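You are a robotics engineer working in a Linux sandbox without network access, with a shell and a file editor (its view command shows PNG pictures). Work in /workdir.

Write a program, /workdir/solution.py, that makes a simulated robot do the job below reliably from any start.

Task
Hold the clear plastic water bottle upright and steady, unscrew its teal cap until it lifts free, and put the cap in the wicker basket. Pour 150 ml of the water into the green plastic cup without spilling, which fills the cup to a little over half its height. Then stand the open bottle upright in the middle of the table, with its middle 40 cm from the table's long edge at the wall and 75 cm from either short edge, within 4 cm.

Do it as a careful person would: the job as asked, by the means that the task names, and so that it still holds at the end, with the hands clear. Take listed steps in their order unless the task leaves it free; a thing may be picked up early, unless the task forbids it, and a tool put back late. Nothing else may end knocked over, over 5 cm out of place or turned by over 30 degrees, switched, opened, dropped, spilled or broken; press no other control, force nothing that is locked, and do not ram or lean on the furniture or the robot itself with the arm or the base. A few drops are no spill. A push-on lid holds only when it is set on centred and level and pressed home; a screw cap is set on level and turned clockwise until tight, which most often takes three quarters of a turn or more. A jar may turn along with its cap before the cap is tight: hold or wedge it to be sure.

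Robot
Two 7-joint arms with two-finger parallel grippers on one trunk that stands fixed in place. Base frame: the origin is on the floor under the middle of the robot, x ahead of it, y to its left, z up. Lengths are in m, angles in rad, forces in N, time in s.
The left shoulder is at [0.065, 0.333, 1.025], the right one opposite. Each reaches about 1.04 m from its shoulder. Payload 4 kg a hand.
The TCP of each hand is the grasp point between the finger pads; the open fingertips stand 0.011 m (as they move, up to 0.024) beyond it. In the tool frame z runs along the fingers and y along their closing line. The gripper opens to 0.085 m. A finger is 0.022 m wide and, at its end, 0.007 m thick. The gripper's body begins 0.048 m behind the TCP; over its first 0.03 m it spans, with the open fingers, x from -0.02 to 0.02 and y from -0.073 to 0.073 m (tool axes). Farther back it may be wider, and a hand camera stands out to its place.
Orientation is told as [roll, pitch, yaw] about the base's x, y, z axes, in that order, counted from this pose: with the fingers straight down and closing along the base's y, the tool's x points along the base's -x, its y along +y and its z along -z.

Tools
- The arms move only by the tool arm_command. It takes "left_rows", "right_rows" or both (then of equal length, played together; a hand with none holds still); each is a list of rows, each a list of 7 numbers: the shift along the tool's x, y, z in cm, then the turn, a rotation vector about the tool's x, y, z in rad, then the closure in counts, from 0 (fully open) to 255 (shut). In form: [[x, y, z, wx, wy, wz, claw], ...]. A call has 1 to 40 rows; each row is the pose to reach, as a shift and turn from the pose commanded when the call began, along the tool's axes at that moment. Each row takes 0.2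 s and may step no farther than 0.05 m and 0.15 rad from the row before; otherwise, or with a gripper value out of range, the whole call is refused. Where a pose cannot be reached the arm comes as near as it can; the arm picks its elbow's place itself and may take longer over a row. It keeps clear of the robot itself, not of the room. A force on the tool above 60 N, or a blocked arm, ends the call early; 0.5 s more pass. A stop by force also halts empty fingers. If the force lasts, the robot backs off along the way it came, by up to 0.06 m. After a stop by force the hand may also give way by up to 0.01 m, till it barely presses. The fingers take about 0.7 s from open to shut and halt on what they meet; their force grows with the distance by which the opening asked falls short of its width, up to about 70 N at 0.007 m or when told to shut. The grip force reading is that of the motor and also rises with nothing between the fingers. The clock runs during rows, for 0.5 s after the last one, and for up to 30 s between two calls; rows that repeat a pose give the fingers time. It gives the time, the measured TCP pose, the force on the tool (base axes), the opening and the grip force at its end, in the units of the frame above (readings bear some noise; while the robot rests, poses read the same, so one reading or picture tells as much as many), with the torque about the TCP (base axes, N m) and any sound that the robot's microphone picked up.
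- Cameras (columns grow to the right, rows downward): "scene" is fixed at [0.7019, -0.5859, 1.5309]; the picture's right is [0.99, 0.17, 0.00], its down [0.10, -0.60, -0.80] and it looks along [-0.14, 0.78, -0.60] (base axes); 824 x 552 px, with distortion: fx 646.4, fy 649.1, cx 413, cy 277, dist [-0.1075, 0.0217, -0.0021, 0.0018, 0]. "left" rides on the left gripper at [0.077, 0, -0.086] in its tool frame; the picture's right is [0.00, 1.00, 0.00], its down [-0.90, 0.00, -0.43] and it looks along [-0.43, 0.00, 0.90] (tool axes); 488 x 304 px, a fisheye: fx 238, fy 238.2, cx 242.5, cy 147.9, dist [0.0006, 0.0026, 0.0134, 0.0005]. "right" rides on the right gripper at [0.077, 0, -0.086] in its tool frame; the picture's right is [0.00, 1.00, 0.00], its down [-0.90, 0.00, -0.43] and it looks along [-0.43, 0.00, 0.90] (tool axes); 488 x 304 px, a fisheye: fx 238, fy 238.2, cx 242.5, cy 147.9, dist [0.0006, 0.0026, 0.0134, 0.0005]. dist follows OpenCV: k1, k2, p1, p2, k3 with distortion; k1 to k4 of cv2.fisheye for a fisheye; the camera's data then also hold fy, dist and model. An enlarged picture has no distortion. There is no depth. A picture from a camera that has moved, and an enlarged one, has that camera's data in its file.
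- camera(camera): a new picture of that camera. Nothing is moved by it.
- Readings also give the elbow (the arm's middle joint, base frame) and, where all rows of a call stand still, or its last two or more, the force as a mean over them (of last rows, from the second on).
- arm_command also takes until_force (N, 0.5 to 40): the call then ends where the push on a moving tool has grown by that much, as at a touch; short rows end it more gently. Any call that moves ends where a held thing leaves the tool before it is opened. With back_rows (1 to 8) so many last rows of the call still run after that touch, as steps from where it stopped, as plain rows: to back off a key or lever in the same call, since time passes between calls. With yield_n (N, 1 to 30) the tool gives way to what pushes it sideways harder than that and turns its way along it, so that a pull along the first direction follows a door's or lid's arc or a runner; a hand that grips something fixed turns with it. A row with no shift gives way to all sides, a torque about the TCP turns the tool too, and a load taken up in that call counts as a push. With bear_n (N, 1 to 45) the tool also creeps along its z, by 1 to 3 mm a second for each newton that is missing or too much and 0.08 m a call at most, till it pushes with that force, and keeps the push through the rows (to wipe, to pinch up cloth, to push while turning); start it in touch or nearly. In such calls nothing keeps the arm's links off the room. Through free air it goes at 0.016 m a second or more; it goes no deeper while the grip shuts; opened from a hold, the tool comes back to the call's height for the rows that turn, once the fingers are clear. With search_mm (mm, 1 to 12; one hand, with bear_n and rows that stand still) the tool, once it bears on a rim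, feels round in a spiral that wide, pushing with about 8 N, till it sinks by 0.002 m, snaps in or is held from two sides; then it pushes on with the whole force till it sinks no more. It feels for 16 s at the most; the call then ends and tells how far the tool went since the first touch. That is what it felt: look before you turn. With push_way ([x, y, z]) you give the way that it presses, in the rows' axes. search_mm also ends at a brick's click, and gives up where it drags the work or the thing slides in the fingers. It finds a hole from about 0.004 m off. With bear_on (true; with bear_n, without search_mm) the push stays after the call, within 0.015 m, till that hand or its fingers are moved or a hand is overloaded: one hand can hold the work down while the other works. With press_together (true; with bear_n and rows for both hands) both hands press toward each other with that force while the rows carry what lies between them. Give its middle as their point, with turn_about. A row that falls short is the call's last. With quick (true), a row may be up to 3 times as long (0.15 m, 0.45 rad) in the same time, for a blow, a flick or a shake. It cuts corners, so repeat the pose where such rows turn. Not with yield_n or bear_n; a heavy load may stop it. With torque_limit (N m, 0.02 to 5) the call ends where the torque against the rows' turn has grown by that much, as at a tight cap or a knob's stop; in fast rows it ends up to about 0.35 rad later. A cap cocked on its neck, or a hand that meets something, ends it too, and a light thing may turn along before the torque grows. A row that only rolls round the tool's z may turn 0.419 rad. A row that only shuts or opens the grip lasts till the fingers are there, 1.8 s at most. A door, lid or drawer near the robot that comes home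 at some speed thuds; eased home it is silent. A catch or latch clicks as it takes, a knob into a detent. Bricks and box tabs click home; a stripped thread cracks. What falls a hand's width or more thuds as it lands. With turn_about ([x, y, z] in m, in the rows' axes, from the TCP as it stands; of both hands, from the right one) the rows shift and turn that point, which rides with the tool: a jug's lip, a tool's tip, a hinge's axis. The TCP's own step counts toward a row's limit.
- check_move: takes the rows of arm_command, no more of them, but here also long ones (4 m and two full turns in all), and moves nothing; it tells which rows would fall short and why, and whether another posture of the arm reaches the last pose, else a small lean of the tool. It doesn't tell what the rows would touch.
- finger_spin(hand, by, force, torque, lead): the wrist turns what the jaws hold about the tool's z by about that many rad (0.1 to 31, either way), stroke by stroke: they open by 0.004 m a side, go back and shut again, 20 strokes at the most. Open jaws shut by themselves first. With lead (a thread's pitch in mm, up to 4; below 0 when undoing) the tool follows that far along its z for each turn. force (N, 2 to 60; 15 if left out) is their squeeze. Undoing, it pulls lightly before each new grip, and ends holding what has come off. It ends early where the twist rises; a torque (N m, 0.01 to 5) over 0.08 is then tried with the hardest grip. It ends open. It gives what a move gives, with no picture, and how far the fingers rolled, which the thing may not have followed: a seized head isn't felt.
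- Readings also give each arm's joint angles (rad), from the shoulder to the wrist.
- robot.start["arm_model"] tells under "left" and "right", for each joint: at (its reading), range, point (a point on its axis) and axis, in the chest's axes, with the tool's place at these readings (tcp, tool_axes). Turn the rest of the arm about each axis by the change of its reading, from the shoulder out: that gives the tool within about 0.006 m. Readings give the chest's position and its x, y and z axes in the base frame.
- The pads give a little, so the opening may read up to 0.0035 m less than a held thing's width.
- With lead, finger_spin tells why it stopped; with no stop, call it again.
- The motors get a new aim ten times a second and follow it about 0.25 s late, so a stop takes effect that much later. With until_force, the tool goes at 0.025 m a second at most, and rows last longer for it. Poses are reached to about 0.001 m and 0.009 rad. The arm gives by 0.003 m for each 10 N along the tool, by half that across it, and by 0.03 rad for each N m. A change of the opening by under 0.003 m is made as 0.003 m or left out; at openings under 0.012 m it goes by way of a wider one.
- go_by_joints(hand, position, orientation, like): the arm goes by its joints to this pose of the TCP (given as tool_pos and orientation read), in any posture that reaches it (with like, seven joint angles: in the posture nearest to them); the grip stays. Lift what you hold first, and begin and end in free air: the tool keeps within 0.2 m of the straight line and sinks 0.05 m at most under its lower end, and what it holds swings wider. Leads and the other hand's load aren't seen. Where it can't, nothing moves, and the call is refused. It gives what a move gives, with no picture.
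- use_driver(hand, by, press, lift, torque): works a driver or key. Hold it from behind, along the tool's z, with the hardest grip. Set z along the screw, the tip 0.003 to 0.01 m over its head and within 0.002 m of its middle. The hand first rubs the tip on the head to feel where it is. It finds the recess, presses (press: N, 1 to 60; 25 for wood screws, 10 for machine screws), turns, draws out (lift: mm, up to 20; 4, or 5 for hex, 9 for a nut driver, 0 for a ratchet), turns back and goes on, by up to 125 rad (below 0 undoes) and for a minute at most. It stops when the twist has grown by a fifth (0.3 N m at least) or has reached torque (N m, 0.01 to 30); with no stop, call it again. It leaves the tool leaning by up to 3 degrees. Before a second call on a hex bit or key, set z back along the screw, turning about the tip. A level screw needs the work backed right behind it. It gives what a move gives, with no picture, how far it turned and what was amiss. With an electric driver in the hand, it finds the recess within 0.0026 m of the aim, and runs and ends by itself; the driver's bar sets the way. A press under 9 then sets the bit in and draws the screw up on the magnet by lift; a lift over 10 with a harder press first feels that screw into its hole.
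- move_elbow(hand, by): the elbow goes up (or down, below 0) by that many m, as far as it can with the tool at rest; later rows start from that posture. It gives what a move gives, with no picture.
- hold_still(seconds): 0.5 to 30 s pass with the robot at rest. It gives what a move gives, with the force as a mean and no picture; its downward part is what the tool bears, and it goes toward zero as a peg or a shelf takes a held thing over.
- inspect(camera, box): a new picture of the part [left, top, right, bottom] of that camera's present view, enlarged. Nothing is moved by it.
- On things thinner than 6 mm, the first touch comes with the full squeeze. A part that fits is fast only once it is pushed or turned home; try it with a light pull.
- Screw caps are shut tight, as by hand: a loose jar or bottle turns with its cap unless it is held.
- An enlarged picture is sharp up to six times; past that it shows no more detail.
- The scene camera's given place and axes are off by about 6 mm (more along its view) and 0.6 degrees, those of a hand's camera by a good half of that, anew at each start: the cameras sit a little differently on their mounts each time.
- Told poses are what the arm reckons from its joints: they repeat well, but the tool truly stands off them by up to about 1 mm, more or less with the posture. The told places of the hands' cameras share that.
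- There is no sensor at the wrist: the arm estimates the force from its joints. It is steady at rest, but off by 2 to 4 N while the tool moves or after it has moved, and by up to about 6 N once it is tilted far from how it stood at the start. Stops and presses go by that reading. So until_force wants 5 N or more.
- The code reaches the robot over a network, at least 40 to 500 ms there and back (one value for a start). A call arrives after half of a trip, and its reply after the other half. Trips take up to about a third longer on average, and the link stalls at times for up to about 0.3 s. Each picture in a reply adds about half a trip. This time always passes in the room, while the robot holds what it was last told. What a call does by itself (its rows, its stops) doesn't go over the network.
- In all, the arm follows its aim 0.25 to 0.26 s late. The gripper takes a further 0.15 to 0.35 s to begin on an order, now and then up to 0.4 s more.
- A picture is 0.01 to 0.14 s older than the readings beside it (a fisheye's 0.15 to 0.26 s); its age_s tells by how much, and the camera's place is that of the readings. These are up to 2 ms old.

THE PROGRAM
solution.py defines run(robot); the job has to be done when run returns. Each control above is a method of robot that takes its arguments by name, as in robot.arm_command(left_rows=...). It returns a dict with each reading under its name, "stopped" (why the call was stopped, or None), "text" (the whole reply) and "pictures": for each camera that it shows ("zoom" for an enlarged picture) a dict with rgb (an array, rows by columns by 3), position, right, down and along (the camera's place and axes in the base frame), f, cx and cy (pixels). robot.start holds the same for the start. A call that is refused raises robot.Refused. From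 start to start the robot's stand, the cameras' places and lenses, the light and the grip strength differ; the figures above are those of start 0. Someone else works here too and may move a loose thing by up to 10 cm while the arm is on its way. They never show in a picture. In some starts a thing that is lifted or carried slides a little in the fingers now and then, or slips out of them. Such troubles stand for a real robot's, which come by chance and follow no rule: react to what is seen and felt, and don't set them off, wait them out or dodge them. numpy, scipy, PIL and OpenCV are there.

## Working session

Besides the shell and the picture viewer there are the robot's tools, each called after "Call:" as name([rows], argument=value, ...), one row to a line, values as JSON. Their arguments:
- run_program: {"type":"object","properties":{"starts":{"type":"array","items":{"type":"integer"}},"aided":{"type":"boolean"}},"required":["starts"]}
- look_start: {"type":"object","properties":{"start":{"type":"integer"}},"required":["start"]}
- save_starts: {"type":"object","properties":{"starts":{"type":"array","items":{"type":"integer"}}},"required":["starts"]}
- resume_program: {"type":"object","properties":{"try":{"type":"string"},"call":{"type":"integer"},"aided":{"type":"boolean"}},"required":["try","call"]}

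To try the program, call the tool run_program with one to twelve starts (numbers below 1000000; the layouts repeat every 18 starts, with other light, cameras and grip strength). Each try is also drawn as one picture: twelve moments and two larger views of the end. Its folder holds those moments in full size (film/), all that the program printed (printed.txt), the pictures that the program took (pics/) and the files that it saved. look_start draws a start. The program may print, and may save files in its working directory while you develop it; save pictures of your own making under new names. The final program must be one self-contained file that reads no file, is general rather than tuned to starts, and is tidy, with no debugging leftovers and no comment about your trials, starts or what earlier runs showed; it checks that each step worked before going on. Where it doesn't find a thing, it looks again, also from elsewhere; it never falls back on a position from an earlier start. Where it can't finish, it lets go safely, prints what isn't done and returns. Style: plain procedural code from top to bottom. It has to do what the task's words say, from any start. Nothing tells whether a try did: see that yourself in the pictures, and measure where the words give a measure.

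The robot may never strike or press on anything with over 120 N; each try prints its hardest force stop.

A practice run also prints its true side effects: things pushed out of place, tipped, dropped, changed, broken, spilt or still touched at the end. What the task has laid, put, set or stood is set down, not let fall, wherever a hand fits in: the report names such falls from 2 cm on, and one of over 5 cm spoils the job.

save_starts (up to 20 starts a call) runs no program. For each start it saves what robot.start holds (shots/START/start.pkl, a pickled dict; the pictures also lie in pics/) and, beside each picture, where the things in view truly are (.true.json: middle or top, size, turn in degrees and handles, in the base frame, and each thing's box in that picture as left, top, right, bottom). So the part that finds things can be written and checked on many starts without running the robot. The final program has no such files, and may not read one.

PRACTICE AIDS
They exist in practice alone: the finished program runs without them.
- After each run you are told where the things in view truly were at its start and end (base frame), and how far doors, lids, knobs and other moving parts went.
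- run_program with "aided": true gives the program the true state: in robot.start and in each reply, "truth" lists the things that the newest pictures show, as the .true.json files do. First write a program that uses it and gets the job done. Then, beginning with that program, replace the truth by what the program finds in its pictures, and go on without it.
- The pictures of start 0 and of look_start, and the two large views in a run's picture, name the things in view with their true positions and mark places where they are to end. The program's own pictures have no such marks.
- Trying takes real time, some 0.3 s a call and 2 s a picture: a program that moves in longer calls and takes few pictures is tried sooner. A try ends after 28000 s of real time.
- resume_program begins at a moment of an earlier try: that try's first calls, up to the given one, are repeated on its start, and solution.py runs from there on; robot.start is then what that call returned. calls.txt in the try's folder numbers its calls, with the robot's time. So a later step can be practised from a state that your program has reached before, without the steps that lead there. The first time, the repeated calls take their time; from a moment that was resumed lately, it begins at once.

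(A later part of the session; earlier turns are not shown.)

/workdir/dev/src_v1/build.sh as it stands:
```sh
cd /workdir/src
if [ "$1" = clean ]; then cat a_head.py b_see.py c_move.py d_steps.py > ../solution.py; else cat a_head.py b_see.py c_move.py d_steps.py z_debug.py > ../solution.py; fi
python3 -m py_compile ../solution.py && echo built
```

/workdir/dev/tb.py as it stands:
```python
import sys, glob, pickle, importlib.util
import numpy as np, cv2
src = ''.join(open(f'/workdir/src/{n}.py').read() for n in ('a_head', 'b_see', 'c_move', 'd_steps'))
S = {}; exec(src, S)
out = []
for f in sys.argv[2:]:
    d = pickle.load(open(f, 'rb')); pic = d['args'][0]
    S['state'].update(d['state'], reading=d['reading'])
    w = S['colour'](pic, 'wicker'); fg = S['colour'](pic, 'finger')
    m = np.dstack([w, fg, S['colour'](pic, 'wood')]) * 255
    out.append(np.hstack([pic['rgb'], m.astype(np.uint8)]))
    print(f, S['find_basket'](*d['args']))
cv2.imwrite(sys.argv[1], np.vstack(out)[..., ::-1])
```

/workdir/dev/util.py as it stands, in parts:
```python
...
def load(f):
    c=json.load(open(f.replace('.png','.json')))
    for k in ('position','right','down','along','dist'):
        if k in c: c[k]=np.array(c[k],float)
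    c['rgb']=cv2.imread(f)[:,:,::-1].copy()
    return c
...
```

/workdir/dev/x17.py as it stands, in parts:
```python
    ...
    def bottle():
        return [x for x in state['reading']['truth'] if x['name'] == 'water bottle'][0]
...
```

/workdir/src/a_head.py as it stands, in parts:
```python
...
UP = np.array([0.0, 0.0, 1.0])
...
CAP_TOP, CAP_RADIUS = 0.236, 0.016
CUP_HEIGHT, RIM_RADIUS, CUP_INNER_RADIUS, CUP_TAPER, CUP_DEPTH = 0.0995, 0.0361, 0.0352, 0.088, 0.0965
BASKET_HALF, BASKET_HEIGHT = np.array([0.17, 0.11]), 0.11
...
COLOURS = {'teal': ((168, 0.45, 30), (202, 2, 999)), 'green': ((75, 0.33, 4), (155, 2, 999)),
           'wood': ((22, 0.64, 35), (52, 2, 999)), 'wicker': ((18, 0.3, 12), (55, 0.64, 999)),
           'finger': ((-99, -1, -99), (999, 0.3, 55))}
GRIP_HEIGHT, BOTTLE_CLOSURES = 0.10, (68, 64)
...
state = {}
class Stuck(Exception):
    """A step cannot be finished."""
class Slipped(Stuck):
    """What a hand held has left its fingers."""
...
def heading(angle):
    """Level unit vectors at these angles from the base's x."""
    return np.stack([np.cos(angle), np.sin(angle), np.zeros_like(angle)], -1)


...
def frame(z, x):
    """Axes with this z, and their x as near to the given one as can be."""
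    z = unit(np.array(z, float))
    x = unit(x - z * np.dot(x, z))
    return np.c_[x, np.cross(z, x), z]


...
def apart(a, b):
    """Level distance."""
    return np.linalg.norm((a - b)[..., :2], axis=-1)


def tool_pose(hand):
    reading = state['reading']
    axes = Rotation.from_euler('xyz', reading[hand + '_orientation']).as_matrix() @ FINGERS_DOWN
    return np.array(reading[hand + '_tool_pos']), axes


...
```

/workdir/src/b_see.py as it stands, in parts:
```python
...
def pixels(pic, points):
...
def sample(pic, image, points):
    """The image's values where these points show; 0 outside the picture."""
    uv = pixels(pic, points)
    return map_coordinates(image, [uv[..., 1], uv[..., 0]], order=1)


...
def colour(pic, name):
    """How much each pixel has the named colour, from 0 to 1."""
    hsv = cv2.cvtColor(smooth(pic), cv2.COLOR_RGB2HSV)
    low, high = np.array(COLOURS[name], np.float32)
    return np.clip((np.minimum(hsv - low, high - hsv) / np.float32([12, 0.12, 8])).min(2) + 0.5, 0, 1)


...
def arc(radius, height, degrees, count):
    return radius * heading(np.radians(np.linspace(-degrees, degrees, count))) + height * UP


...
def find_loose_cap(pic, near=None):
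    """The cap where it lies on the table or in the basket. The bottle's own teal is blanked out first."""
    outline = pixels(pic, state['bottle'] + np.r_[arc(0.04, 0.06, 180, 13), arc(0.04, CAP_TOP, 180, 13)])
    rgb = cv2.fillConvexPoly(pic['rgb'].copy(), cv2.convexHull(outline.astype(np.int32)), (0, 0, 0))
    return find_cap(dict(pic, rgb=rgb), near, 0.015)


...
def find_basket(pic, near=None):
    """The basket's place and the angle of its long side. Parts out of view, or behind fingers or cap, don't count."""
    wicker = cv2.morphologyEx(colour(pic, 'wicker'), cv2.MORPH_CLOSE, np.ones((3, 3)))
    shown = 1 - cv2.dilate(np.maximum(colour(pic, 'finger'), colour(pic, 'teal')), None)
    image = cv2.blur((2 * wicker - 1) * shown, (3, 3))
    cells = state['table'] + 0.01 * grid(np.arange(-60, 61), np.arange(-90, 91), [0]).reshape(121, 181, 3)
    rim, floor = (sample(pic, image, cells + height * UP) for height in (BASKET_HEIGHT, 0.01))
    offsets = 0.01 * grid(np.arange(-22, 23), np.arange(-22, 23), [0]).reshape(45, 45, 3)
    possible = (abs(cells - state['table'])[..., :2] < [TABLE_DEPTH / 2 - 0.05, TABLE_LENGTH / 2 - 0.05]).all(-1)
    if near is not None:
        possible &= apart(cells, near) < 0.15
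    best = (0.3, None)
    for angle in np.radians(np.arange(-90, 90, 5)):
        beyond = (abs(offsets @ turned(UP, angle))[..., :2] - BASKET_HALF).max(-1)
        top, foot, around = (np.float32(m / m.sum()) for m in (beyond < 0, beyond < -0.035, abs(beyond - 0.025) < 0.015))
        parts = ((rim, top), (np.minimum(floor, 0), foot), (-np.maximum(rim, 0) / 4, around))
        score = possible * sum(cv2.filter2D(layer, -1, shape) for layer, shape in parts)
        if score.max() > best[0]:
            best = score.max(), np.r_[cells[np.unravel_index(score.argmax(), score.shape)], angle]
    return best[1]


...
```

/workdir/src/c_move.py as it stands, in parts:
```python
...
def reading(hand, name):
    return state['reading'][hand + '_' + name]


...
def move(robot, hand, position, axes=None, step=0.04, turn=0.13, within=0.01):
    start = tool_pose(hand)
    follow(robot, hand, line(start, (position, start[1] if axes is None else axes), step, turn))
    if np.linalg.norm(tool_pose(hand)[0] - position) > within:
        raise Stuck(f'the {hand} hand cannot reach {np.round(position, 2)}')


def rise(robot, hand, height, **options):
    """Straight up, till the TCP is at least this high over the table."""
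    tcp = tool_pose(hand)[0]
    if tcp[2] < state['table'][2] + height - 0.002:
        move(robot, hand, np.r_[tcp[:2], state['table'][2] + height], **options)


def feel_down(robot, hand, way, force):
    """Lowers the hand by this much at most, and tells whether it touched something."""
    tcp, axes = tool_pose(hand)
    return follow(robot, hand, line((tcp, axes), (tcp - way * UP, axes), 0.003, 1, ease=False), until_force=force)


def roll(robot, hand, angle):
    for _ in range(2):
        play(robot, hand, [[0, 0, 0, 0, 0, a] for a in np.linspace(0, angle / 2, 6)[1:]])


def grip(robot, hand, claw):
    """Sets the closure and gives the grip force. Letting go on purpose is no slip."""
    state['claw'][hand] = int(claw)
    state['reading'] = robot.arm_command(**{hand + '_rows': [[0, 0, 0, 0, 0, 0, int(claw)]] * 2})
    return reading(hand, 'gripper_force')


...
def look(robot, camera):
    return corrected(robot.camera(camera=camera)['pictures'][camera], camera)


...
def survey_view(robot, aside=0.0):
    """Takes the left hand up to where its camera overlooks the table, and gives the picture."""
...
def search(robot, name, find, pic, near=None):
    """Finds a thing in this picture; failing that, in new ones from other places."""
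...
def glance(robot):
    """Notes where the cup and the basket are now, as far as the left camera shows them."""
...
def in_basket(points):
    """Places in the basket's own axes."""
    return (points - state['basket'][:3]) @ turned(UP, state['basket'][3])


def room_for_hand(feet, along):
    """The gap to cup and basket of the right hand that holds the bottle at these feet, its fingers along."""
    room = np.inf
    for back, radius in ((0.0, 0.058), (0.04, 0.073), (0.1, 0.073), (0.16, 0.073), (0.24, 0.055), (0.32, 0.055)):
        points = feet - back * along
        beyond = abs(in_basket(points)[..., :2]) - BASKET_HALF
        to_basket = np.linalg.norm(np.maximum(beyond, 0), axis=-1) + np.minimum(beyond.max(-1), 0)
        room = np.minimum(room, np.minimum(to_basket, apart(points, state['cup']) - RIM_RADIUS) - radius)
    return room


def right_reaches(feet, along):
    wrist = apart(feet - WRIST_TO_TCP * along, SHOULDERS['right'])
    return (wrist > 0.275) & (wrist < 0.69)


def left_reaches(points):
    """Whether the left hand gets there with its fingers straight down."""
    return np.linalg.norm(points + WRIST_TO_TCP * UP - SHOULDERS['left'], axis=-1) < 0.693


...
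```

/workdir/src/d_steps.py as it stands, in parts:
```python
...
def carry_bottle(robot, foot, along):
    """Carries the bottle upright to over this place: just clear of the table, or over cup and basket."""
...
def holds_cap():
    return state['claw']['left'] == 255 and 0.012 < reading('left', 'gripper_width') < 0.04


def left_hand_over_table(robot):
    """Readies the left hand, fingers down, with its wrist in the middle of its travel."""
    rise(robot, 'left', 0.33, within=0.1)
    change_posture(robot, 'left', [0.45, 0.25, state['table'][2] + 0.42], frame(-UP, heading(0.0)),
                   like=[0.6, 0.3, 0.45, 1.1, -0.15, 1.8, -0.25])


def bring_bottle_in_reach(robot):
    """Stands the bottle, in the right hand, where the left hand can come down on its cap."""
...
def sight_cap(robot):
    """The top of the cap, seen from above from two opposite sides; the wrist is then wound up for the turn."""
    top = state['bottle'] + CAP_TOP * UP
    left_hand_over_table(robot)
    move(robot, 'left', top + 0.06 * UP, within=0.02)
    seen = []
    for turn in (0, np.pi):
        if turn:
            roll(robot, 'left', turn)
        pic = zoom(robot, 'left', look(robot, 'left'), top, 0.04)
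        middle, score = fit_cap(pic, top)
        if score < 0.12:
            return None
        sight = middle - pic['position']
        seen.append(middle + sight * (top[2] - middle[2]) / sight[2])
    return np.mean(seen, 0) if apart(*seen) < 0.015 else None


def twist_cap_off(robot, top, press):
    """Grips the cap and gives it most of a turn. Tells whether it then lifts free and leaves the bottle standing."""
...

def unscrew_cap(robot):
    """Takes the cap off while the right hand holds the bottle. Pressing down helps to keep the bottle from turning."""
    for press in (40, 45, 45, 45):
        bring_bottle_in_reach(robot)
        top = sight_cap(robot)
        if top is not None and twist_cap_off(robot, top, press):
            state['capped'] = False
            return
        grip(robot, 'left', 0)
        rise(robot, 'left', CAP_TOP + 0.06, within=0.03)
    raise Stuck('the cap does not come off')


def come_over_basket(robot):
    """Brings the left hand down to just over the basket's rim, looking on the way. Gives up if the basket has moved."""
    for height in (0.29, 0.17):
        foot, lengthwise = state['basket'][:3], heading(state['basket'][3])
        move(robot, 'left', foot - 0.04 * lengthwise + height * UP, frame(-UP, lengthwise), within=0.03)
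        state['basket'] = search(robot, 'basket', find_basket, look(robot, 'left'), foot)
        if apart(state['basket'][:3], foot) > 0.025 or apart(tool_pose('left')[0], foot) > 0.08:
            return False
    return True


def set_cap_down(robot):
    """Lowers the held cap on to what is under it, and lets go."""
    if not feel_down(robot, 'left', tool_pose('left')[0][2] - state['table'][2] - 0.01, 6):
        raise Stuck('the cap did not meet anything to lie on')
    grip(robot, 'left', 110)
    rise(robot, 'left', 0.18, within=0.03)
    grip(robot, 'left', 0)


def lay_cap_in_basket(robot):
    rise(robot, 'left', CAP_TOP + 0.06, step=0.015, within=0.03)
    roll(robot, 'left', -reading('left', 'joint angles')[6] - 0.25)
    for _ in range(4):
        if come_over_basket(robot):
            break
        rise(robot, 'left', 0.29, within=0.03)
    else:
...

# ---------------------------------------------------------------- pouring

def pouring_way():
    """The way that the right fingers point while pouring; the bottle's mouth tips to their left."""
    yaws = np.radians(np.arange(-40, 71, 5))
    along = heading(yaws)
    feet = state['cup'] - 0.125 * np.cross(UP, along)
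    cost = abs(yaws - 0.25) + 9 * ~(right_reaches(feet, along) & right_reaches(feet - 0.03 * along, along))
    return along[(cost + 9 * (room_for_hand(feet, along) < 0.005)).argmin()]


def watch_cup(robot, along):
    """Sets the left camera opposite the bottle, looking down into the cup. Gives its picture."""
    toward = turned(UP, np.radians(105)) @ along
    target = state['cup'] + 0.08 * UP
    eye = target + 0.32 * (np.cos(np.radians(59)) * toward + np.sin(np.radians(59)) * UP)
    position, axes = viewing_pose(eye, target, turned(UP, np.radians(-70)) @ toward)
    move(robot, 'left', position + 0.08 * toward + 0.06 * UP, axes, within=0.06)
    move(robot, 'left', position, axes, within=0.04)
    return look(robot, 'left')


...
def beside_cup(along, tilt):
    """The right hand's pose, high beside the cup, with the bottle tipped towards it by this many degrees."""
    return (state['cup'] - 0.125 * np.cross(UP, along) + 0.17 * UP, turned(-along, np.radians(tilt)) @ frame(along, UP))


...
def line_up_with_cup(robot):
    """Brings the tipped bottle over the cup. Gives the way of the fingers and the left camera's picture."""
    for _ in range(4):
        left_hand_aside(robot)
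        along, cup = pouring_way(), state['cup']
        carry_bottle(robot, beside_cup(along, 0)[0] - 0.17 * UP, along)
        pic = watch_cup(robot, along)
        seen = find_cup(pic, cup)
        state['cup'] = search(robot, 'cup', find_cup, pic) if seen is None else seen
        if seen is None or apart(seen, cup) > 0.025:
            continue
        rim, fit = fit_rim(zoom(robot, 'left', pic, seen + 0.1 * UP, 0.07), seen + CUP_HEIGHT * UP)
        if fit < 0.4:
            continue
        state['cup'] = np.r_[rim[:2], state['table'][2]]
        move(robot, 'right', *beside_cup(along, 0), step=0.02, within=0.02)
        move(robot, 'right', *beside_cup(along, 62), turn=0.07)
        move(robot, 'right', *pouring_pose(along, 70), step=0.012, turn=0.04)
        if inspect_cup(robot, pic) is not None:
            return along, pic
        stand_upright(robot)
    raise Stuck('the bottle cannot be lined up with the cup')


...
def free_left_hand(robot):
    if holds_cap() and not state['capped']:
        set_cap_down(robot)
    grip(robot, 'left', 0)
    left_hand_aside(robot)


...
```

```bash
cd /workdir; python3 dev/tb.py /tmp/b.png runs/056_start35/d_0{49,51,56}_find_basket.pkl runs/056_start34/d_051_find_basket.pkl; for d in runs/05[56]_*; do echo $d $(grep find_basket $d/log.txt | sed 's/.*-> \[//; s/\].*//' | awk '{printf "%.2f,%.2f,%.2f ", $1,$2,$4}'); done
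```

```text
runs/056_start35/d_049_find_basket.pkl [0.66164558 0.35081536 0.79061683 0.        ]
runs/056_start35/d_051_find_basket.pkl [0.72164558 0.35081536 0.79061683 0.        ]
runs/056_start35/d_056_find_basket.pkl [0.66164558 0.35081536 0.79061683 0.        ]
runs/056_start34/d_051_find_basket.pkl [0.65917304 0.35276316 0.78829223 0.        ]
runs/055_start30 0.64,0.34,0.00 0.64,0.34,0.00 0.64,0.34,0.00 0.65,0.35,0.00 0.65,0.35,0.00
runs/055_start31 0.60,0.35,0.00 0.60,0.35,0.00 0.60,0.35,0.00 0.61,0.35,0.00 0.60,0.35,0.00
runs/055_start32 0.65,0.35,0.00 0.65,0.35,0.00 0.65,0.35,0.00 0.66,0.35,0.00 0.66,0.35,0.00
runs/055_start33 0.60,0.34,0.00 0.60,0.34,0.00 0.60,0.34,0.00 0.61,0.34,0.00 0.60,0.35,0.00
runs/056_start34 0.65,0.34,0.00 0.65,0.34,0.00 0.65,0.34,0.00 0.66,0.35,0.00 0.66,0.35,0.00
runs/056_start35 0.65,0.35,0.00 0.65,0.35,0.00 0.65,0.35,0.00 0.66,0.35,0.00 0.72,0.35,0.00 0.72,0.35,0.00 0.66,0.35,0.00 0.68,0.35,0.00 0.73,0.35,0.00 0.70,0.35,0.00
runs/056_start36 0.65,0.40,0.00 0.65,0.40,0.00 0.65,0.40,0.00 0.66,0.40,0.00 0.66,0.40,0.00
runs/056_start37 0.59,0.35,0.00 0.59,0.35,0.00 0.59,0.35,0.00 0.60,0.35,0.00 0.59,0.35,0.00
runs/056_start38 0.65,0.35,0.00 0.65,0.35,0.00 0.65,0.35,0.00 0.66,0.35,0.00 0.65,0.35,0.00
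runs/056_start39 0.65,0.39,0.00 0.65,0.39,0.00 0.65,0.39,0.00 0.66,0.40,0.00 0.65,0.40,0.00
runs/056_start40 0.59,0.35,0.00 0.59,0.35,0.00 0.59,0.35,0.00 0.60,0.35,0.00 0.59,0.35,0.00
runs/056_start41 0.66,0.34,0.00 0.65,0.34,0.00 0.65,0.34,0.00 0.66,0.34,0.00 0.72,0.35,0.00 0.70,0.35,0.00 0.74,0.35,0.00 0.74,0.35,0.00 0.67,0.35,0.00 0.66,0.34,0.00 0.66,0.34,0.00
```

View /tmp/b.png

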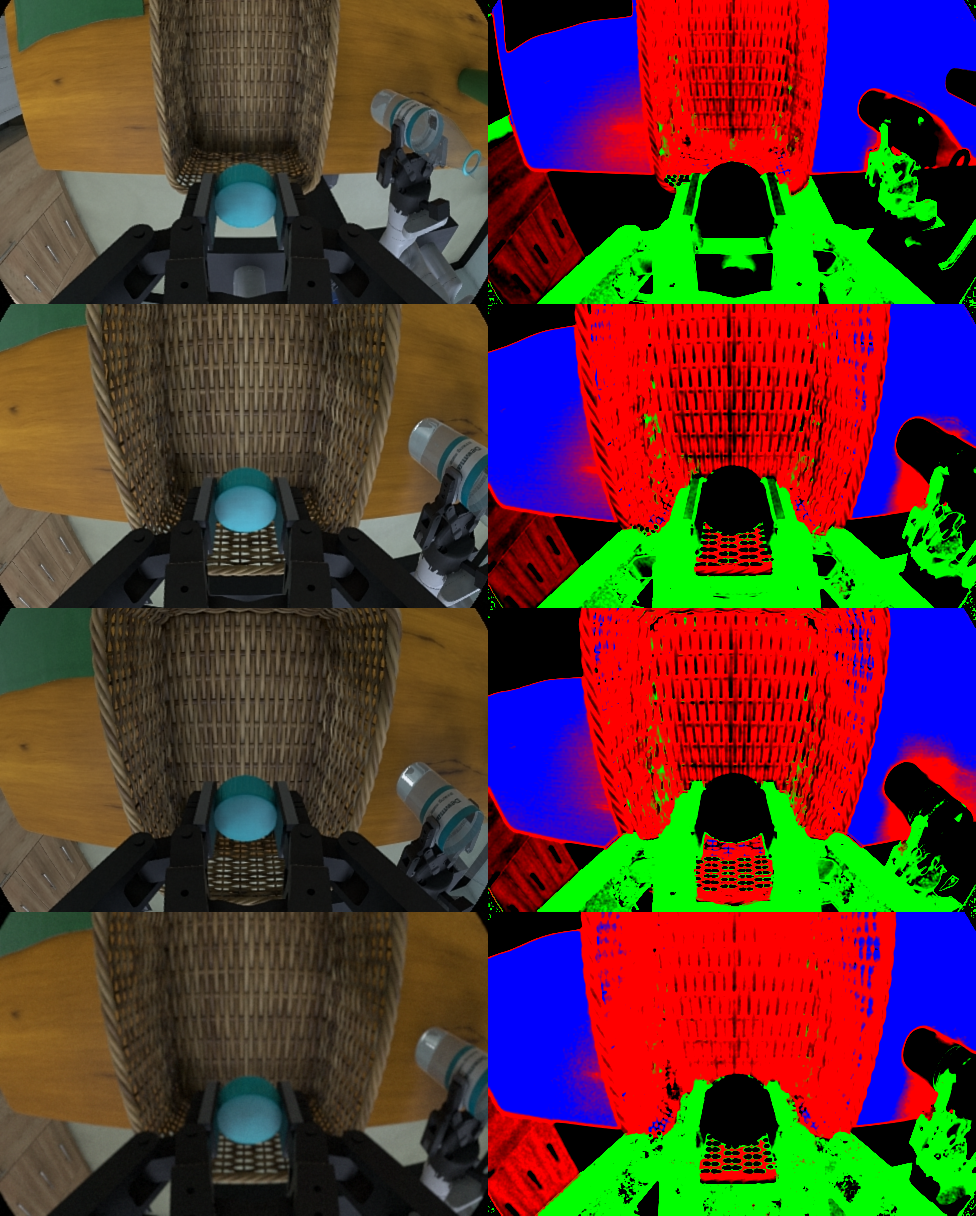

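```bash
cd /workdir; ls runs/*/d_*find_basket.pkl | wc -l; cat > dev/tb2.py <<'EOF'
import sys, glob, pickle
import numpy as np, cv2
src = ''.join(open(f'/workdir/src/{n}.py').read() for n in ('a_head', 'b_see', 'c_move', 'd_steps'))
S = {}; exec(src, S)
for f in sorted(glob.glob('runs/0*/d_0[3-9]*_find_basket.pkl'))[::2]:
    d = pickle.load(open(f, 'rb')); pic = d['args'][0]
    if pic['position'][2] > 1.1: continue
    hsv = cv2.cvtColor(S['smooth'](pic), cv2.COLOR_RGB2HSV)
    b = hsv[20:150, 200:290].reshape(-1, 3); w = hsv[80:160, 20:70].reshape(-1, 3)
    p = lambda a: ' '.join(str(np.round(np.percentile(a[:, i], [2, 20, 50, 98]), 2 if i == 1 else 0)) for i in range(3))
    print(f[5:22], p(b), '| wood', np.round(np.percentile(w[:, 1], [2, 50]), 2))
EOF
python3 dev/tb2.py | tail -32
```

```text
133
056_start36/d_051 [28. 31. 33. 36.] [0.35 0.4  0.45 0.55] [ 61.  74.  87. 121.] | wood [0.73 0.76]
056_start37/d_051 [28. 31. 32. 36.] [0.37 0.42 0.46 0.55] [ 60.  73.  84. 116.] | wood [0.74 0.78]
056_start38/d_051 [31. 33. 34. 37.] [0.38 0.44 0.49 0.64] [ 51.  64.  77. 113.] | wood [0.75 0.79]
056_start39/d_051 [31. 34. 36. 40.] [0.3  0.35 0.41 0.52] [45. 57. 68. 99.] | wood [0.72 0.76]
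056_start40/d_051 [30. 33. 34. 37.] [0.34 0.38 0.43 0.52] [ 60.  71.  82. 115.] | wood [0.72 0.76]
056_start41/d_051 [33. 36. 39. 44.] [0.24 0.29 0.34 0.44] [ 57.  70.  81. 114.] | wood [0.67 0.72]
056_start41/d_056 [31. 36. 38. 44.] [0.23 0.29 0.34 0.44] [ 55.  69.  81. 114.] | wood [0.68 0.72]
056_start41/d_061 [31. 36. 38. 44.] [0.23 0.28 0.34 0.46] [ 51.  68.  81. 117.] | wood [0.4  0.71]
056_start41/d_066 [31. 36. 39. 45.] [0.23 0.29 0.34 0.46] [47. 58. 68. 97.] | wood [0.69 0.73]
```

```bash
cd /workdir; cat > dev/tb3.py <<'EOF'
import sys, glob, pickle, re
import numpy as np, cv2
src = ''.join(open(f'/workdir/src/{n}.py').read() for n in ('a_head', 'b_see', 'c_move', 'd_steps'))
S = {}; exec(src, S)
seen = set()
for f in sorted(glob.glob('runs/0*/d_*_find_table.pkl'), reverse=True):
    st = int(re.search(r'start(\d+)', f)[1])
    if st in seen: continue
    seen.add(st)
    d = pickle.load(open(f, 'rb')); pic = d['args'][0]
    T = np.array(d['out']); T0 = np.array([round(T[0] / .05) * .05, round(T[1] / .05) * .05, 0.79])
    hsv = cv2.cvtColor(S['smooth'](pic), cv2.COLOR_RGB2HSV)
    def at(pts): return np.stack([S['sample'](pic, hsv[..., i], pts) for i in range(3)], 1)
    g = S['grid']
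    w = at(T0 + np.r_[g(np.linspace(-0.05, 0.15, 20), np.linspace(-0.72, 0.1, 40), [0]), g(np.linspace(-0.38, -0.05, 20), np.linspace(0.55, 0.73, 10), [0])])
    b = at(T0 + [-0.2, 0.25, 0.11] + g(np.linspace(-0.15, 0.15, 30), np.linspace(-0.09, 0.09, 20), [0]))
    p = lambda a: ' '.join(str(np.round(np.percentile(a[:, i], [3, 50, 97]), 2 if i == 1 else 0)) for i in range(3))
    print(st, np.round(1000 * (S['find_table'](pic) - T0)), 'wood', p(w), '| wicker', p(b))
EOF
python3 dev/tb3.py
```

```text
41 [-4.  5. -1.] wood [ 37.  38. 187.] [0.46 0.77 0.8 ] [ 86. 113. 143.] | wicker [35. 38. 50.] [0.17 0.41 0.52] [26. 65. 93.]
40 [-5. -5.  9.] wood [ 34.  36. 184.] [0.45 0.81 0.83] [ 83. 108. 144.] | wicker [ 32.  34. 116.] [0.09 0.48 0.6 ] [24. 67. 93.]
39 [ 0. -6.  6.] wood [ 36.  37. 190.] [0.43 0.82 0.85] [ 63.  83. 108.] | wicker [ 34.  36. 195.] [0.14 0.49 0.63] [17. 52. 72.]
38 [-4.  3.  5.] wood [ 34.  35. 180.] [0.43 0.83 0.85] [ 86. 115. 155.] | wicker [32. 35. 37.] [0.41 0.54 0.65] [ 30.  74. 101.]
37 [-6.  7.  5.] wood [ 33.  35. 182.] [0.43 0.82 0.84] [ 86. 112. 153.] | wicker [30. 33. 37.] [0.2  0.51 0.62] [ 26.  74. 104.]
36 [-2.  9.  8.] wood [ 33.  35. 182.] [0.4  0.81 0.84] [ 94. 122. 166.] | wicker [ 30.  33. 175.] [0.05 0.51 0.61] [ 32.  80. 108.]
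35 [ 2. 11.  0.] wood [ 36.  37. 187.] [0.43 0.77 0.79] [ 94. 123. 158.] | wicker [ 32.  36. 129.] [0.18 0.41 0.51] [ 32.  75. 103.]
34 [-1.  3.  7.] wood [ 35.  36. 192.] [0.43 0.79 0.82] [ 80. 108. 137.] | wicker [ 32.  35. 181.] [0.14 0.45 0.56] [26. 65. 89.]
33 [-11.   5.   3.] wood [ 34.  35. 171.] [0.44 0.8  0.83] [ 88. 118. 151.] | wicker [28. 34. 39.] [0.29 0.47 0.58] [ 27.  74. 102.]
32 [-4.  1.  5.] wood [ 34.  35. 182.] [0.43 0.83 0.85] [ 80. 107. 144.] | wicker [31. 34. 39.] [0.25 0.53 0.63] [29. 70. 96.]
31 [ 0. -0.  6.] wood [ 34.  35. 192.] [0.43 0.81 0.83] [ 73. 101. 132.] | wicker [27. 32. 36.] [0.29 0.47 0.59] [20. 62. 87.]
30 [-7.  1.  6.] wood [ 36.  37. 184.] [0.45 0.8  0.83] [ 79. 106. 136.] | wicker [34. 37. 43.] [0.27 0.48 0.59] [23. 64. 90.]
18 [-4.  4.  5.] wood [ 35.  36. 186.] [0.44 0.78 0.81] [ 92. 121. 155.] | wicker [32. 35. 95.] [0.15 0.45 0.58] [ 29.  76. 108.]
15 [-7.  2.  3.] wood [ 33.  34. 179.] [0.43 0.81 0.84] [ 76. 108. 136.] | wicker [26. 32. 38.] [0.31 0.49 0.61] [24. 66. 93.]
12 [-2. 12.  6.] wood [ 33.  34. 183.] [0.42 0.81 0.84] [ 87. 121. 154.] | wicker [30. 32. 35.] [0.33 0.51 0.61] [ 30.  74. 103.]
9 [-2.  4.  5.] wood [ 35.  36. 184.] [0.46 0.81 0.83] [ 77. 107. 134.] | wicker [32. 35. 39.] [0.31 0.5  0.63] [21. 63. 90.]
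8 [-10.  -3.   4.] wood [ 33.  34. 179.] [0.42 0.82 0.85] [ 81. 111. 146.] | wicker [30. 33. 38.] [0.31 0.53 0.63] [28. 71. 99.]
7 [-6.  1.  3.] wood [ 35.  36. 182.] [0.45 0.8  0.82] [ 85. 116. 142.] | wicker [ 30.  35. 193.] [0.12 0.46 0.58] [25. 71. 99.]
17 [-8. -6.  7.] wood [ 34.  36. 183.] [0.44 0.81 0.84] [ 90. 117. 153.] | wicker [31. 35. 44.] [0.21 0.5  0.61] [ 28.  74. 103.]
16 [-9. -0.  3.] wood [ 34.  35. 177.] [0.44 0.8  0.84] [ 76. 105. 133.] | wicker [29. 34. 40.] [0.23 0.48 0.59] [25. 64. 90.]
14 [-10.  -8.   7.] wood [ 33.  34. 179.] [0.42 0.84 0.86] [ 82. 113. 149.] | wicker [31. 33. 37.] [0.37 0.55 0.64] [29. 72. 97.]
13 [-8.  5.  4.] wood [ 35.  36. 183.] [0.45 0.82 0.84] [ 74. 101. 127.] | wicker [32. 35. 39.] [0.4  0.5  0.63] [20. 59. 86.]
11 [-2. 11.  9.] wood [ 34.  35. 189.] [0.43 0.8  0.82] [100. 139. 172.] | wicker [30. 34. 39.] [0.26 0.48 0.56] [ 32.  87. 117.]
10 [-4.  5.  5.] wood [ 34.  36. 182.] [0.44 0.82 0.84] [ 81. 105. 138.] | wicker [33. 35. 39.] [0.33 0.51 0.62] [24. 65. 88.]
6 [-8. 15.  6.] wood [ 36.  37. 184.] [0.44 0.8  0.82] [ 82. 105. 137.] | wicker [ 35.  37. 171.] [0.13 0.47 0.59] [25. 67. 87.]
5 [-5.  3.  7.] wood [ 34.  35. 180.] [0.42 0.83 0.84] [ 92. 122. 161.] | wicker [32. 34. 37.] [0.35 0.53 0.63] [ 29.  78. 105.]
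4 [ 2. -6.  9.] wood [ 33.  34. 181.] [0.44 0.84 0.86] [ 74. 106. 136.] | wicker [30. 32. 42.] [0.22 0.54 0.67] [22. 61. 88.]
3 [-4. 13.  5.] wood [ 35.  36. 181.] [0.43 0.83 0.86] [ 75.  99. 129.] | wicker [ 32.  35. 149.] [0.07 0.53 0.64] [24. 61. 87.]
2 [-0. -2. 11.] wood [ 33.  34. 190.] [0.41 0.81 0.85] [ 80. 110. 146.] | wicker [28. 32. 37.] [0.25 0.5  0.61] [31. 69. 94.]
1 [-13.   9.   7.] wood [ 34.  35. 169.] [0.44 0.82 0.84] [ 90. 125. 160.] | wicker [32. 34. 38.] [0.31 0.52 0.62] [ 30.  78. 106.]
0 [-8.  0.  5.] wood [ 36.  37. 182.] [0.44 0.82 0.84] [ 76.  99. 130.] | wicker [ 34.  36. 130.] [0.09 0.51 0.62] [24. 64. 86.]
```

```bash
cd /workdir; cat > dev/tb4.py <<'EOF'
import sys, glob, pickle, re
import numpy as np, cv2
src = ''.join(open(f'/workdir/src/{n}.py').read() for n in ('a_head', 'b_see', 'c_move', 'd_steps'))
low, prior = float(sys.argv[1]), float(sys.argv[2])
src = src.replace("'wicker': ((18, 0.3, 12)", f"'wicker': ((18, {low}, 12)")
src = src.replace("        possible &= apart(cells, near) < 0.15\n", f"        possible = possible * (apart(cells, near) < 0.15) * (1 - {prior} * apart(cells, near))\n")
S = {}; exec(src, S)
res = {}
for f in sorted(glob.glob('runs/0*/d_*_find_basket.pkl')):
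    d = pickle.load(open(f, 'rb')); pic = d['args'][0]
    S['state'].update(d['state'])
    T = d['state']['table']; B = np.array([round(T[0] / .05) * .05 - 0.2, round(T[1] / .05) * .05 + 0.25, T[2]])
    h = round(pic['position'][2] - 0.79, 1)
    offs = [None] if h > 0.5 else [(0, 0), (0.08, 0), (-0.08, 0), (0, 0.08)]
    if h > 0.5 and '_004_' not in f: continue
    for o in offs:
        r = S['find_basket'](pic, None if o is None else B + [*o, 0])
        res.setdefault((h, o), []).append((np.nan, np.nan, np.nan) if r is None else (*(r[:2] - B[:2]), r[3]))
for k, v in sorted(res.items(), key=str):
    v = np.array(v); print(k, len(v), 'none', np.isnan(v[:, 0]).sum(), 'min', np.round(np.nanmin(v, 0), 3), 'max', np.round(np.nanmax(v, 0), 3))
EOF
(python3 dev/tb4.py 0.2 0 > /tmp/o1; python3 dev/tb4.py 0.15 0.15 > /tmp/o3) & python3 dev/tb4.py 0.2 0.15 > /tmp/o2; wait; for i in 1 2 3; do cat /tmp/o$i; echo; done
```

```text
(np.float64(0.2), (-0.08, 0)) 7 none 0 min [-0.009 -0.005  0.   ] max [0.016 0.005 0.   ]
(np.float64(0.2), (0, 0)) 7 none 0 min [-0.009 -0.005  0.   ] max [0.016 0.005 0.   ]
(np.float64(0.2), (0, 0.08)) 7 none 0 min [-0.009 -0.005  0.   ] max [0.016 0.005 0.   ]
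(np.float64(0.2), (0.08, 0)) 7 none 0 min [-0.009 -0.005  0.   ] max [0.016 0.005 0.   ]
(np.float64(0.3), (-0.08, 0)) 27 none 0 min [-0.078 -0.008  0.   ] max [0.012 0.005 0.   ]
(np.float64(0.3), (0, 0)) 27 none 0 min [-0.078 -0.008  0.   ] max [0.012 0.005 0.   ]
(np.float64(0.3), (0, 0.08)) 27 none 0 min [-0.078 -0.008  0.   ] max [0.012 0.005 0.   ]
(np.float64(0.3), (0.08, 0)) 27 none 0 min [-0.068 -0.008  0.   ] max [0.012 0.005 0.   ]
(np.float64(0.4), (-0.08, 0)) 39 none 0 min [-0.004 -0.008  0.   ] max [0.056 0.005 0.   ]
(np.float64(0.4), (0, 0)) 39 none 0 min [-0.004 -0.008  0.   ] max [0.056 0.005 0.   ]
(np.float64(0.4), (0, 0.08)) 39 none 0 min [-0.004 -0.008  0.   ] max [0.056 0.005 0.   ]
(np.float64(0.4), (0.08, 0)) 39 none 0 min [-0.004 -0.008  0.   ] max [0.056 0.005 0.   ]
(np.float64(0.6), None) 23 none 0 min [-0.01  -0.008  0.   ] max [0.002 0.005 0.   ]
(np.float64(0.7), None) 13 none 0 min [-0.008 -0.01   0.   ] max [0.    0.003 0.   ]

(np.float64(0.2), (-0.08, 0)) 7 none 0 min [-0.044 -0.005  0.   ] max [0.016 0.005 0.   ]
(np.float64(0.2), (0, 0)) 7 none 0 min [-0.009 -0.005  0.   ] max [0.016 0.005 0.   ]
(np.float64(0.2), (0, 0.08)) 7 none 0 min [-0.009 -0.005  0.   ] max [0.016 0.005 0.   ]
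(np.float64(0.2), (0.08, 0)) 7 none 0 min [-0.009 -0.005  0.   ] max [0.016 0.005 0.   ]
(np.float64(0.3), (-0.08, 0)) 27 none 0 min [-0.08  -0.008  0.   ] max [0.012 0.005 0.   ]
(np.float64(0.3), (0, 0)) 27 none 0 min [-0.078 -0.008  0.   ] max [0.012 0.005 0.   ]
(np.float64(0.3), (0, 0.08)) 27 none 0 min [-0.078 -0.008  0.   ] max [0.012 0.005 0.   ]
(np.float64(0.3), (0.08, 0)) 27 none 0 min [-0.068 -0.008  0.   ] max [0.012 0.005 0.   ]
(np.float64(0.4), (-0.08, 0)) 39 none 0 min [-0.024 -0.008  0.   ] max [0.036 0.005 0.   ]
(np.float64(0.4), (0, 0)) 39 none 0 min [-0.004 -0.008  0.   ] max [0.036 0.005 0.   ]
(np.float64(0.4), (0, 0.08)) 39 none 0 min [-0.004 -0.008  0.   ] max [0.056 0.005 0.   ]
(np.float64(0.4), (0.08, 0)) 39 none 0 min [-0.001 -0.008  0.   ] max [0.056 0.005 0.   ]
(np.float64(0.6), None) 23 none 0 min [-0.01  -0.008  0.   ] max [0.002 0.005 0.   ]
(np.float64(0.7), None) 13 none 0 min [-0.008 -0.01   0.   ] max [0.    0.003 0.   ]

(np.float64(0.2), (-0.08, 0)) 7 none 0 min [-0.044 -0.005  0.   ] max [0.016 0.005 0.   ]
(np.float64(0.2), (0, 0)) 7 none 0 min [-0.009 -0.005  0.   ] max [0.016 0.005 0.   ]
(np.float64(0.2), (0, 0.08)) 7 none 0 min [-0.009 -0.005  0.   ] max [0.016 0.005 0.   ]
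(np.float64(0.2), (0.08, 0)) 7 none 0 min [-0.009 -0.005  0.   ] max [0.016 0.005 0.   ]
(np.float64(0.3), (-0.08, 0)) 27 none 0 min [-0.08  -0.008  0.   ] max [0.012 0.005 0.   ]
(np.float64(0.3), (0, 0)) 27 none 0 min [-0.078 -0.008  0.   ] max [0.012 0.005 0.   ]
(np.float64(0.3), (0, 0.08)) 27 none 0 min [-0.078 -0.008  0.   ] max [0.012 0.005 0.   ]
(np.float64(0.3), (0.08, 0)) 27 none 0 min [-0.068 -0.008  0.   ] max [0.012 0.005 0.   ]
(np.float64(0.4), (-0.08, 0)) 39 none 0 min [-0.024 -0.008  0.   ] max [0.036 0.005 0.   ]
(np.float64(0.4), (0, 0)) 39 none 0 min [-0.004 -0.008  0.   ] max [0.036 0.005 0.   ]
(np.float64(0.4), (0, 0.08)) 39 none 0 min [-0.004 -0.008  0.   ] max [0.042 0.005 0.   ]
(np.float64(0.4), (0.08, 0)) 39 none 0 min [-0.003 -0.008  0.   ] max [0.056 0.005 0.   ]
(np.float64(0.6), None) 23 none 0 min [-0.01  -0.008  0.   ] max [0.002 0.005 0.   ]
(np.float64(0.7), None) 13 none 0 min [-0.008 -0.01   0.   ] max [0.    0.003 0.   ]
```

```bash
cd /workdir/src; python3 - <<'EOF'
def sub(path, old, new):
    s = open(path).read()
    assert s.count(old) == 1, (path, old[:60], s.count(old))
    open(path, 'w').write(s.replace(old, new))
def between(path, a, b, new):
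    s = open(path).read()
    i, j = s.index(a), s.index(b)
    open(path, 'w').write(s[:i] + new + s[j:])

sub('a_head.py', "'wicker': ((18, 0.3, 12)", "'wicker': ((18, 0.2, 12)")
sub('b_see.py', '''    """The cap where it lies on the table or in the basket. The bottle's own teal is blanked out first."""
    outline = pixels(pic, state['bottle'] + np.r_[arc(0.04, 0.06, 180, 13), arc(0.04, CAP_TOP, 180, 13)])
''', '''    """The cap where it lies on the table or in the basket. The held bottle's own teal is blanked out first."""
    foot = tool_pose('right')[0] - GRIP_HEIGHT * UP
    outline = pixels(pic, foot + np.r_[arc(0.045, 0.05, 180, 13), arc(0.035, CAP_TOP, 180, 13)])
''')
between('c_move.py', 'def room_for_hand', 'def right_reaches', '''def gap(points):
    """The level distance of places from cup and basket; below 0 within them."""
    beyond = abs(in_basket(points)[..., :2]) - BASKET_HALF
    to_basket = np.linalg.norm(np.maximum(beyond, 0), axis=-1) + np.minimum(beyond.max(-1), 0)
    return np.minimum(to_basket, apart(points, state['cup']) - RIM_RADIUS)


def room_for_hand(feet, along):
    """The gap to cup and basket of the right hand that holds the bottle at these feet, its fingers along."""
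    outline = ((0.0, 0.058), (0.04, 0.073), (0.1, 0.073), (0.16, 0.073), (0.24, 0.055), (0.32, 0.055))
    return np.min([gap(feet - back * along) - radius for back, radius in outline], 0)


''')
sub('d_steps.py', '''    """The top of the cap, seen from above from two opposite sides; the wrist is then wound up for the turn."""''',
'''    """The top of the cap, seen from two opposite sides, which winds the wrist up for the turn. Notes if it is gone."""''')
sub('d_steps.py', '''        if score < 0.12:
            return None
        sight =''', '''        if score < 0.12:
            return None
        if sample(pic, colour(pic, 'teal'), middle + arc(0.004, 0, 144, 5)).mean() < 0.2:
            state['capped'] = False
            return None
        sight =''')
between('d_steps.py', 'def unscrew_cap', '# ---------------------------------------------------------------- pouring', '''def unscrew_cap(robot):
    """Takes the cap off while the right hand holds the bottle. Pressing down helps to keep the bottle from turning."""
    for press in (40, 45, 45, 45):
        grip(robot, 'left', 0)
        rise(robot, 'left', 0.29, within=0.03)
        bring_bottle_in_reach(robot)
        top = sight_cap(robot)
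        if top is not None and twist_cap_off(robot, top, press):
            state['capped'] = False
        if not state['capped']:
            return
    raise Stuck('the cap does not come off')


def come_over_basket(robot):
    """Brings the left hand to just over the basket's rim. Tells whether the basket's sides are still on either side."""
    foot, lengthwise = state['basket'][:3], heading(state['basket'][3])
    for back, height in ((0.11, 0.29), (0.035, 0.17)):
        move(robot, 'left', foot - back * lengthwise + height * UP, frame(-UP, lengthwise), within=0.03)
    seen = find_basket(look(robot, 'left'), foot)
    return seen is not None and abs(in_basket(seen[:3])[1]) < 0.022 and abs(seen[3] - state['basket'][3]) < 0.2


def lower_cap(robot):
    """Lowers the held cap till it rests on something. Gives the height of the TCP over the table."""
    if not feel_down(robot, 'left', tool_pose('left')[0][2] - state['table'][2] - 0.01, 6):
        raise Stuck('the cap met nothing to lie on')
    return tool_pose('left')[0][2] - state['table'][2]


def leave_cap(robot):
    grip(robot, 'left', 110)
    rise(robot, 'left', 0.18, within=0.03)
    grip(robot, 'left', 0)


def lay_cap_in_basket(robot):
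    """Sets the held cap down on the basket's floor."""
    rise(robot, 'left', 0.29, step=0.015, within=0.1)
    roll(robot, 'left', -reading('left', 'joint angles')[6] - 0.25)
    for _ in range(4):
        if come_over_basket(robot) and lower_cap(robot) < 0.055:
            return leave_cap(robot)
        state['basket'] = search(robot, 'basket', find_basket, survey_view(robot), state['basket'][:3])
        left_hand_over_table(robot)
    raise Stuck('the basket does not stay in place')


def pick_up_cap(robot, cap):
    """Tries to take the cap up from the table, with the hand turned to keep clear of cup and basket."""
    ways = [frame(-UP, heading(yaw)) for yaw in np.radians([0, 45, -45, 90, -90, 135, -135])]
    outline = np.array([[0.1, 0.03, 0], [0.1, -0.03, 0], [0, 0.06, 0], [0, -0.06, 0], [-0.015, 0, 0]])
    room = [min(gap(cap + outline @ axes.T).min(), 0.04) for axes in ways]
    if max(room) < 0.01 or not left_reaches(cap + 0.12 * UP):
        raise Stuck('the cap lies where the left hand cannot get at it')
    left_hand_over_table(robot)
    move(robot, 'left', cap + 0.15 * UP, ways[np.argmax(room)], within=0.03)
    seen = find_loose_cap(look(robot, 'left'), cap)
    if seen is None or apart(seen, cap) > 0.03:
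        return
    grip(robot, 'left', 60)
    move(robot, 'left', seen + 0.13 * UP, step=0.015)
    if not feel_down(robot, 'left', 0.105, 6):
        grip(robot, 'left', 255)
    rise(robot, 'left', 0.15, step=0.02, within=0.03)


def lies_in_basket(cap):
    return cap is not None and (abs(in_basket(cap)[:2]) < BASKET_HALF).all()


def stow_cap(robot):
    """Lays the cap in the basket and sees that it lies there. If it has fallen elsewhere, the bottle makes way."""
    for _ in range(4):
        if holds_cap():
            lay_cap_in_basket(robot)
            if lies_in_basket(find_loose_cap(look(robot, 'left'), state['basket'][:3])):
                return
        grip(robot, 'left', 0)
        survey_view(robot)
        glance(robot)
        carry_bottle_to_cup(robot)
        cap = search(robot, 'cap', find_loose_cap, look(robot, 'left'))
        if lies_in_basket(cap):
            return
        pick_up_cap(robot, cap)
    raise Stuck('the cap does not stay in the fingers')


''')
between('d_steps.py', 'def pouring_way', 'def watch_cup', '''def carry_bottle_to_cup(robot):
    """Carries the bottle to the right of the cup. Gives the way that the fingers point for pouring."""
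    yaws = np.radians(np.arange(-40, 71, 5))
    along = heading(yaws)
    feet = state['cup'] - 0.125 * np.cross(UP, along)
    cost = abs(yaws - 0.25) + 9 * ~(right_reaches(feet, along) & right_reaches(feet - 0.03 * along, along))
    best = (cost + 9 * (room_for_hand(feet, along) < 0.005)).argmin()
    carry_bottle(robot, feet[best], along[best])
    return along[best]


''')
sub('d_steps.py', '''        along, cup = pouring_way(), state['cup']
        carry_bottle(robot, beside_cup(along, 0)[0] - 0.17 * UP, along)
''', '''        along, cup = carry_bottle_to_cup(robot), state['cup']
''')
sub('d_steps.py', '''    if holds_cap() and not state['capped']:
        set_cap_down(robot)
''', '''    if holds_cap() and not state['capped']:
        lower_cap(robot)
        leave_cap(robot)
''')
EOF
cat > ../dev/y1.py <<'EOF'

# dev: drop the cap at some moment of the carry, stop after stow_cap
_mode = [None]
_lay = lay_cap_in_basket
_done = []
def _drop(robot):
    _done.append(1)
    state['reading'] = robot.arm_command(left_rows=[[0, 0, 0, 0, 0, 0, 120]] * 2)
    state['reading'] = robot.arm_command(left_rows=[[0, 0, 0, 0, 0, 0, 255]] * 4)
    raise Slipped('test drop')
def _pick(robot):
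    return int(robot.start['right_tool_pos'][0] * 1e4) % 3
def lay_cap_in_basket(robot):
    if not _done:
        rise(robot, 'left', 0.29, step=0.015, within=0.1)
        move(robot, 'left', tool_pose('left')[0] + [-0.01 * _pick(robot), 0.09 + 0.02 * _pick(robot), 0])
        _drop(robot)
    _lay(robot)
def pour(robot):
    raise Stuck('test end')
EOF
sh build.sh; cat ../dev/y1.py >> ../solution.py
```

```text
built
```

Call:
run_program(starts=[35,41,30,31], aided=true)

```text
start 35: the program ran to its end; ended at 175 s after 89 calls; force stops 0; side effects: none; picture: runs/057_start35/film.png
truly, at the start (base frame, m): water bottle middle [0.67, 0.07, 0.906], turned -90.0 degrees; plastic cup middle [0.67, -0.13, 0.84], turned -90.0 degrees; wooden table top [0.85, 0.1, 0.79], turned -90.0 degrees; bottle cap middle [0.67, 0.07, 1.018], turned -90.0 degrees
truly, at the end (base frame, m): water bottle middle [0.605, 0.112, 0.906], turned -89.0 degrees; plastic cup middle [0.67, -0.13, 0.84], turned -90.0 degrees; wooden table top [0.85, 0.1, 0.79], turned -90.0 degrees; wicker basket middle [0.65, 0.35, 0.845], turned 0.0 degrees; bottle cap middle [0.616, 0.35, 0.806], turned 78.0 degrees
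truly, parts that move: wipes lid turns from 0 (shut) to 172 (open) degrees: 163.2 at the start, 163.2 to 163.2 on the way, 163.2 at the end
Trouble: test drop.
Trouble: test end.
Not done: pour the water; stand the bottle in the middle of the table.
END {'table': array([0.8502, 0.1099, 0.7898]), 'bottle': array([0.6045, 0.1134, 0.7898]), 'cup': array([ 0.6752, -0.1301,  0.7916])}

start 41: the program ran to its end; ended at 176 s after 89 calls; force stops 0; side effects: none; picture: runs/057_start41/film.png
truly, at the start (base frame, m): water bottle middle [0.67, 0.07, 0.906], turned -90.0 degrees; plastic cup middle [0.67, -0.13, 0.84], turned -90.0 degrees; wooden table top [0.85, 0.1, 0.79], turned -90.0 degrees; bottle cap middle [0.67, 0.07, 1.018], turned -90.0 degrees
truly, at the end (base frame, m): water bottle middle [0.6, 0.106, 0.906], turned -88.0 degrees; plastic cup middle [0.67, -0.13, 0.84], turned -90.0 degrees; wooden table top [0.85, 0.1, 0.79], turned -90.0 degrees; wicker basket middle [0.65, 0.35, 0.845], turned 0.0 degrees; bottle cap middle [0.61, 0.347, 0.806], turned 15.0 degrees
truly, parts that move: wipes lid turns from 0 (shut) to 172 (open) degrees: 163.2 at the start, 163.2 to 163.2 on the way, 163.2 at the end
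Trouble: test drop.
Trouble: test end.
Not done: pour the water; stand the bottle in the middle of the table.
END {'table': array([0.8463, 0.1065, 0.7886]), 'bottle': array([0.599 , 0.1055, 0.7886]), 'cup': array([ 0.6713, -0.1335,  0.7881])}

start 30: the program ran to its end; ended at 186 s after 89 calls; force stops 0; side effects: none; picture: runs/057_start30/film.png
truly, at the start (base frame, m): water bottle middle [0.67, 0.07, 0.906], turned -90.0 degrees; plastic cup middle [0.67, -0.13, 0.84], turned -90.0 degrees; wooden table top [0.85, 0.1, 0.79], turned -90.0 degrees; bottle cap middle [0.67, 0.07, 1.018], turned -90.0 degrees; wicker basket middle [0.65, 0.35, 0.845], turned 0.0 degrees
truly, at the end (base frame, m): water bottle middle [0.596, 0.092, 0.906], turned -89.0 degrees; plastic cup middle [0.67, -0.13, 0.84], turned -90.0 degrees; wooden table top [0.85, 0.1, 0.79], turned -90.0 degrees; wicker basket middle [0.65, 0.35, 0.845], turned 0.0 degrees; bottle cap middle [0.616, 0.352, 0.806], turned -146.0 degrees
truly, parts that move: wipes lid turns from 0 (shut) to 172 (open) degrees: 163.2 at the start, 163.2 to 163.2 on the way, 163.2 at the end
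Trouble: test drop.
Trouble: test end.
Not done: pour the water; stand the bottle in the middle of the table.
END {'table': array([0.8431, 0.1019, 0.7885]), 'bottle': array([0.5969, 0.0917, 0.7885]), 'cup': array([ 0.6706, -0.1256,  0.7947])}

start 31: the program ran to its end; ended at 130 s after 68 calls; force stops 0; side effects: none; picture: runs/057_start31/film.png
truly, at the start (base frame, m): water bottle middle [0.62, 0.07, 0.906], turned -90.0 degrees; plastic cup middle [0.62, -0.13, 0.84], turned -90.0 degrees; wooden table top [0.8, 0.1, 0.79], turned -90.0 degrees; bottle cap middle [0.62, 0.07, 1.018], turned -90.0 degrees
truly, at the end (base frame, m): water bottle middle [0.592, 0.09, 0.906], turned -88.0 degrees; plastic cup middle [0.62, -0.13, 0.84], turned -90.0 degrees; wooden table top [0.8, 0.1, 0.79], turned -90.0 degrees; bottle cap middle [0.611, 0.233, 0.798], turned 49.0 degrees; wicker basket middle [0.6, 0.35, 0.845], turned 0.0 degrees
truly, parts that move: wipes lid turns from 0 (shut) to 172 (open) degrees: 163.2 at the start, 163.2 to 163.2 on the way, 163.2 at the end
Trouble: test drop.
Trouble: the cap lies where the left hand cannot get at it.
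Not done: put the cap in the basket; pour the water; stand the bottle in the middle of the table.
END {'table': array([0.8004, 0.0988, 0.7886]), 'bottle': array([0.5915, 0.09  , 0.7886]), 'cup': array([ 0.6254, -0.1262,  0.797 ])}
```

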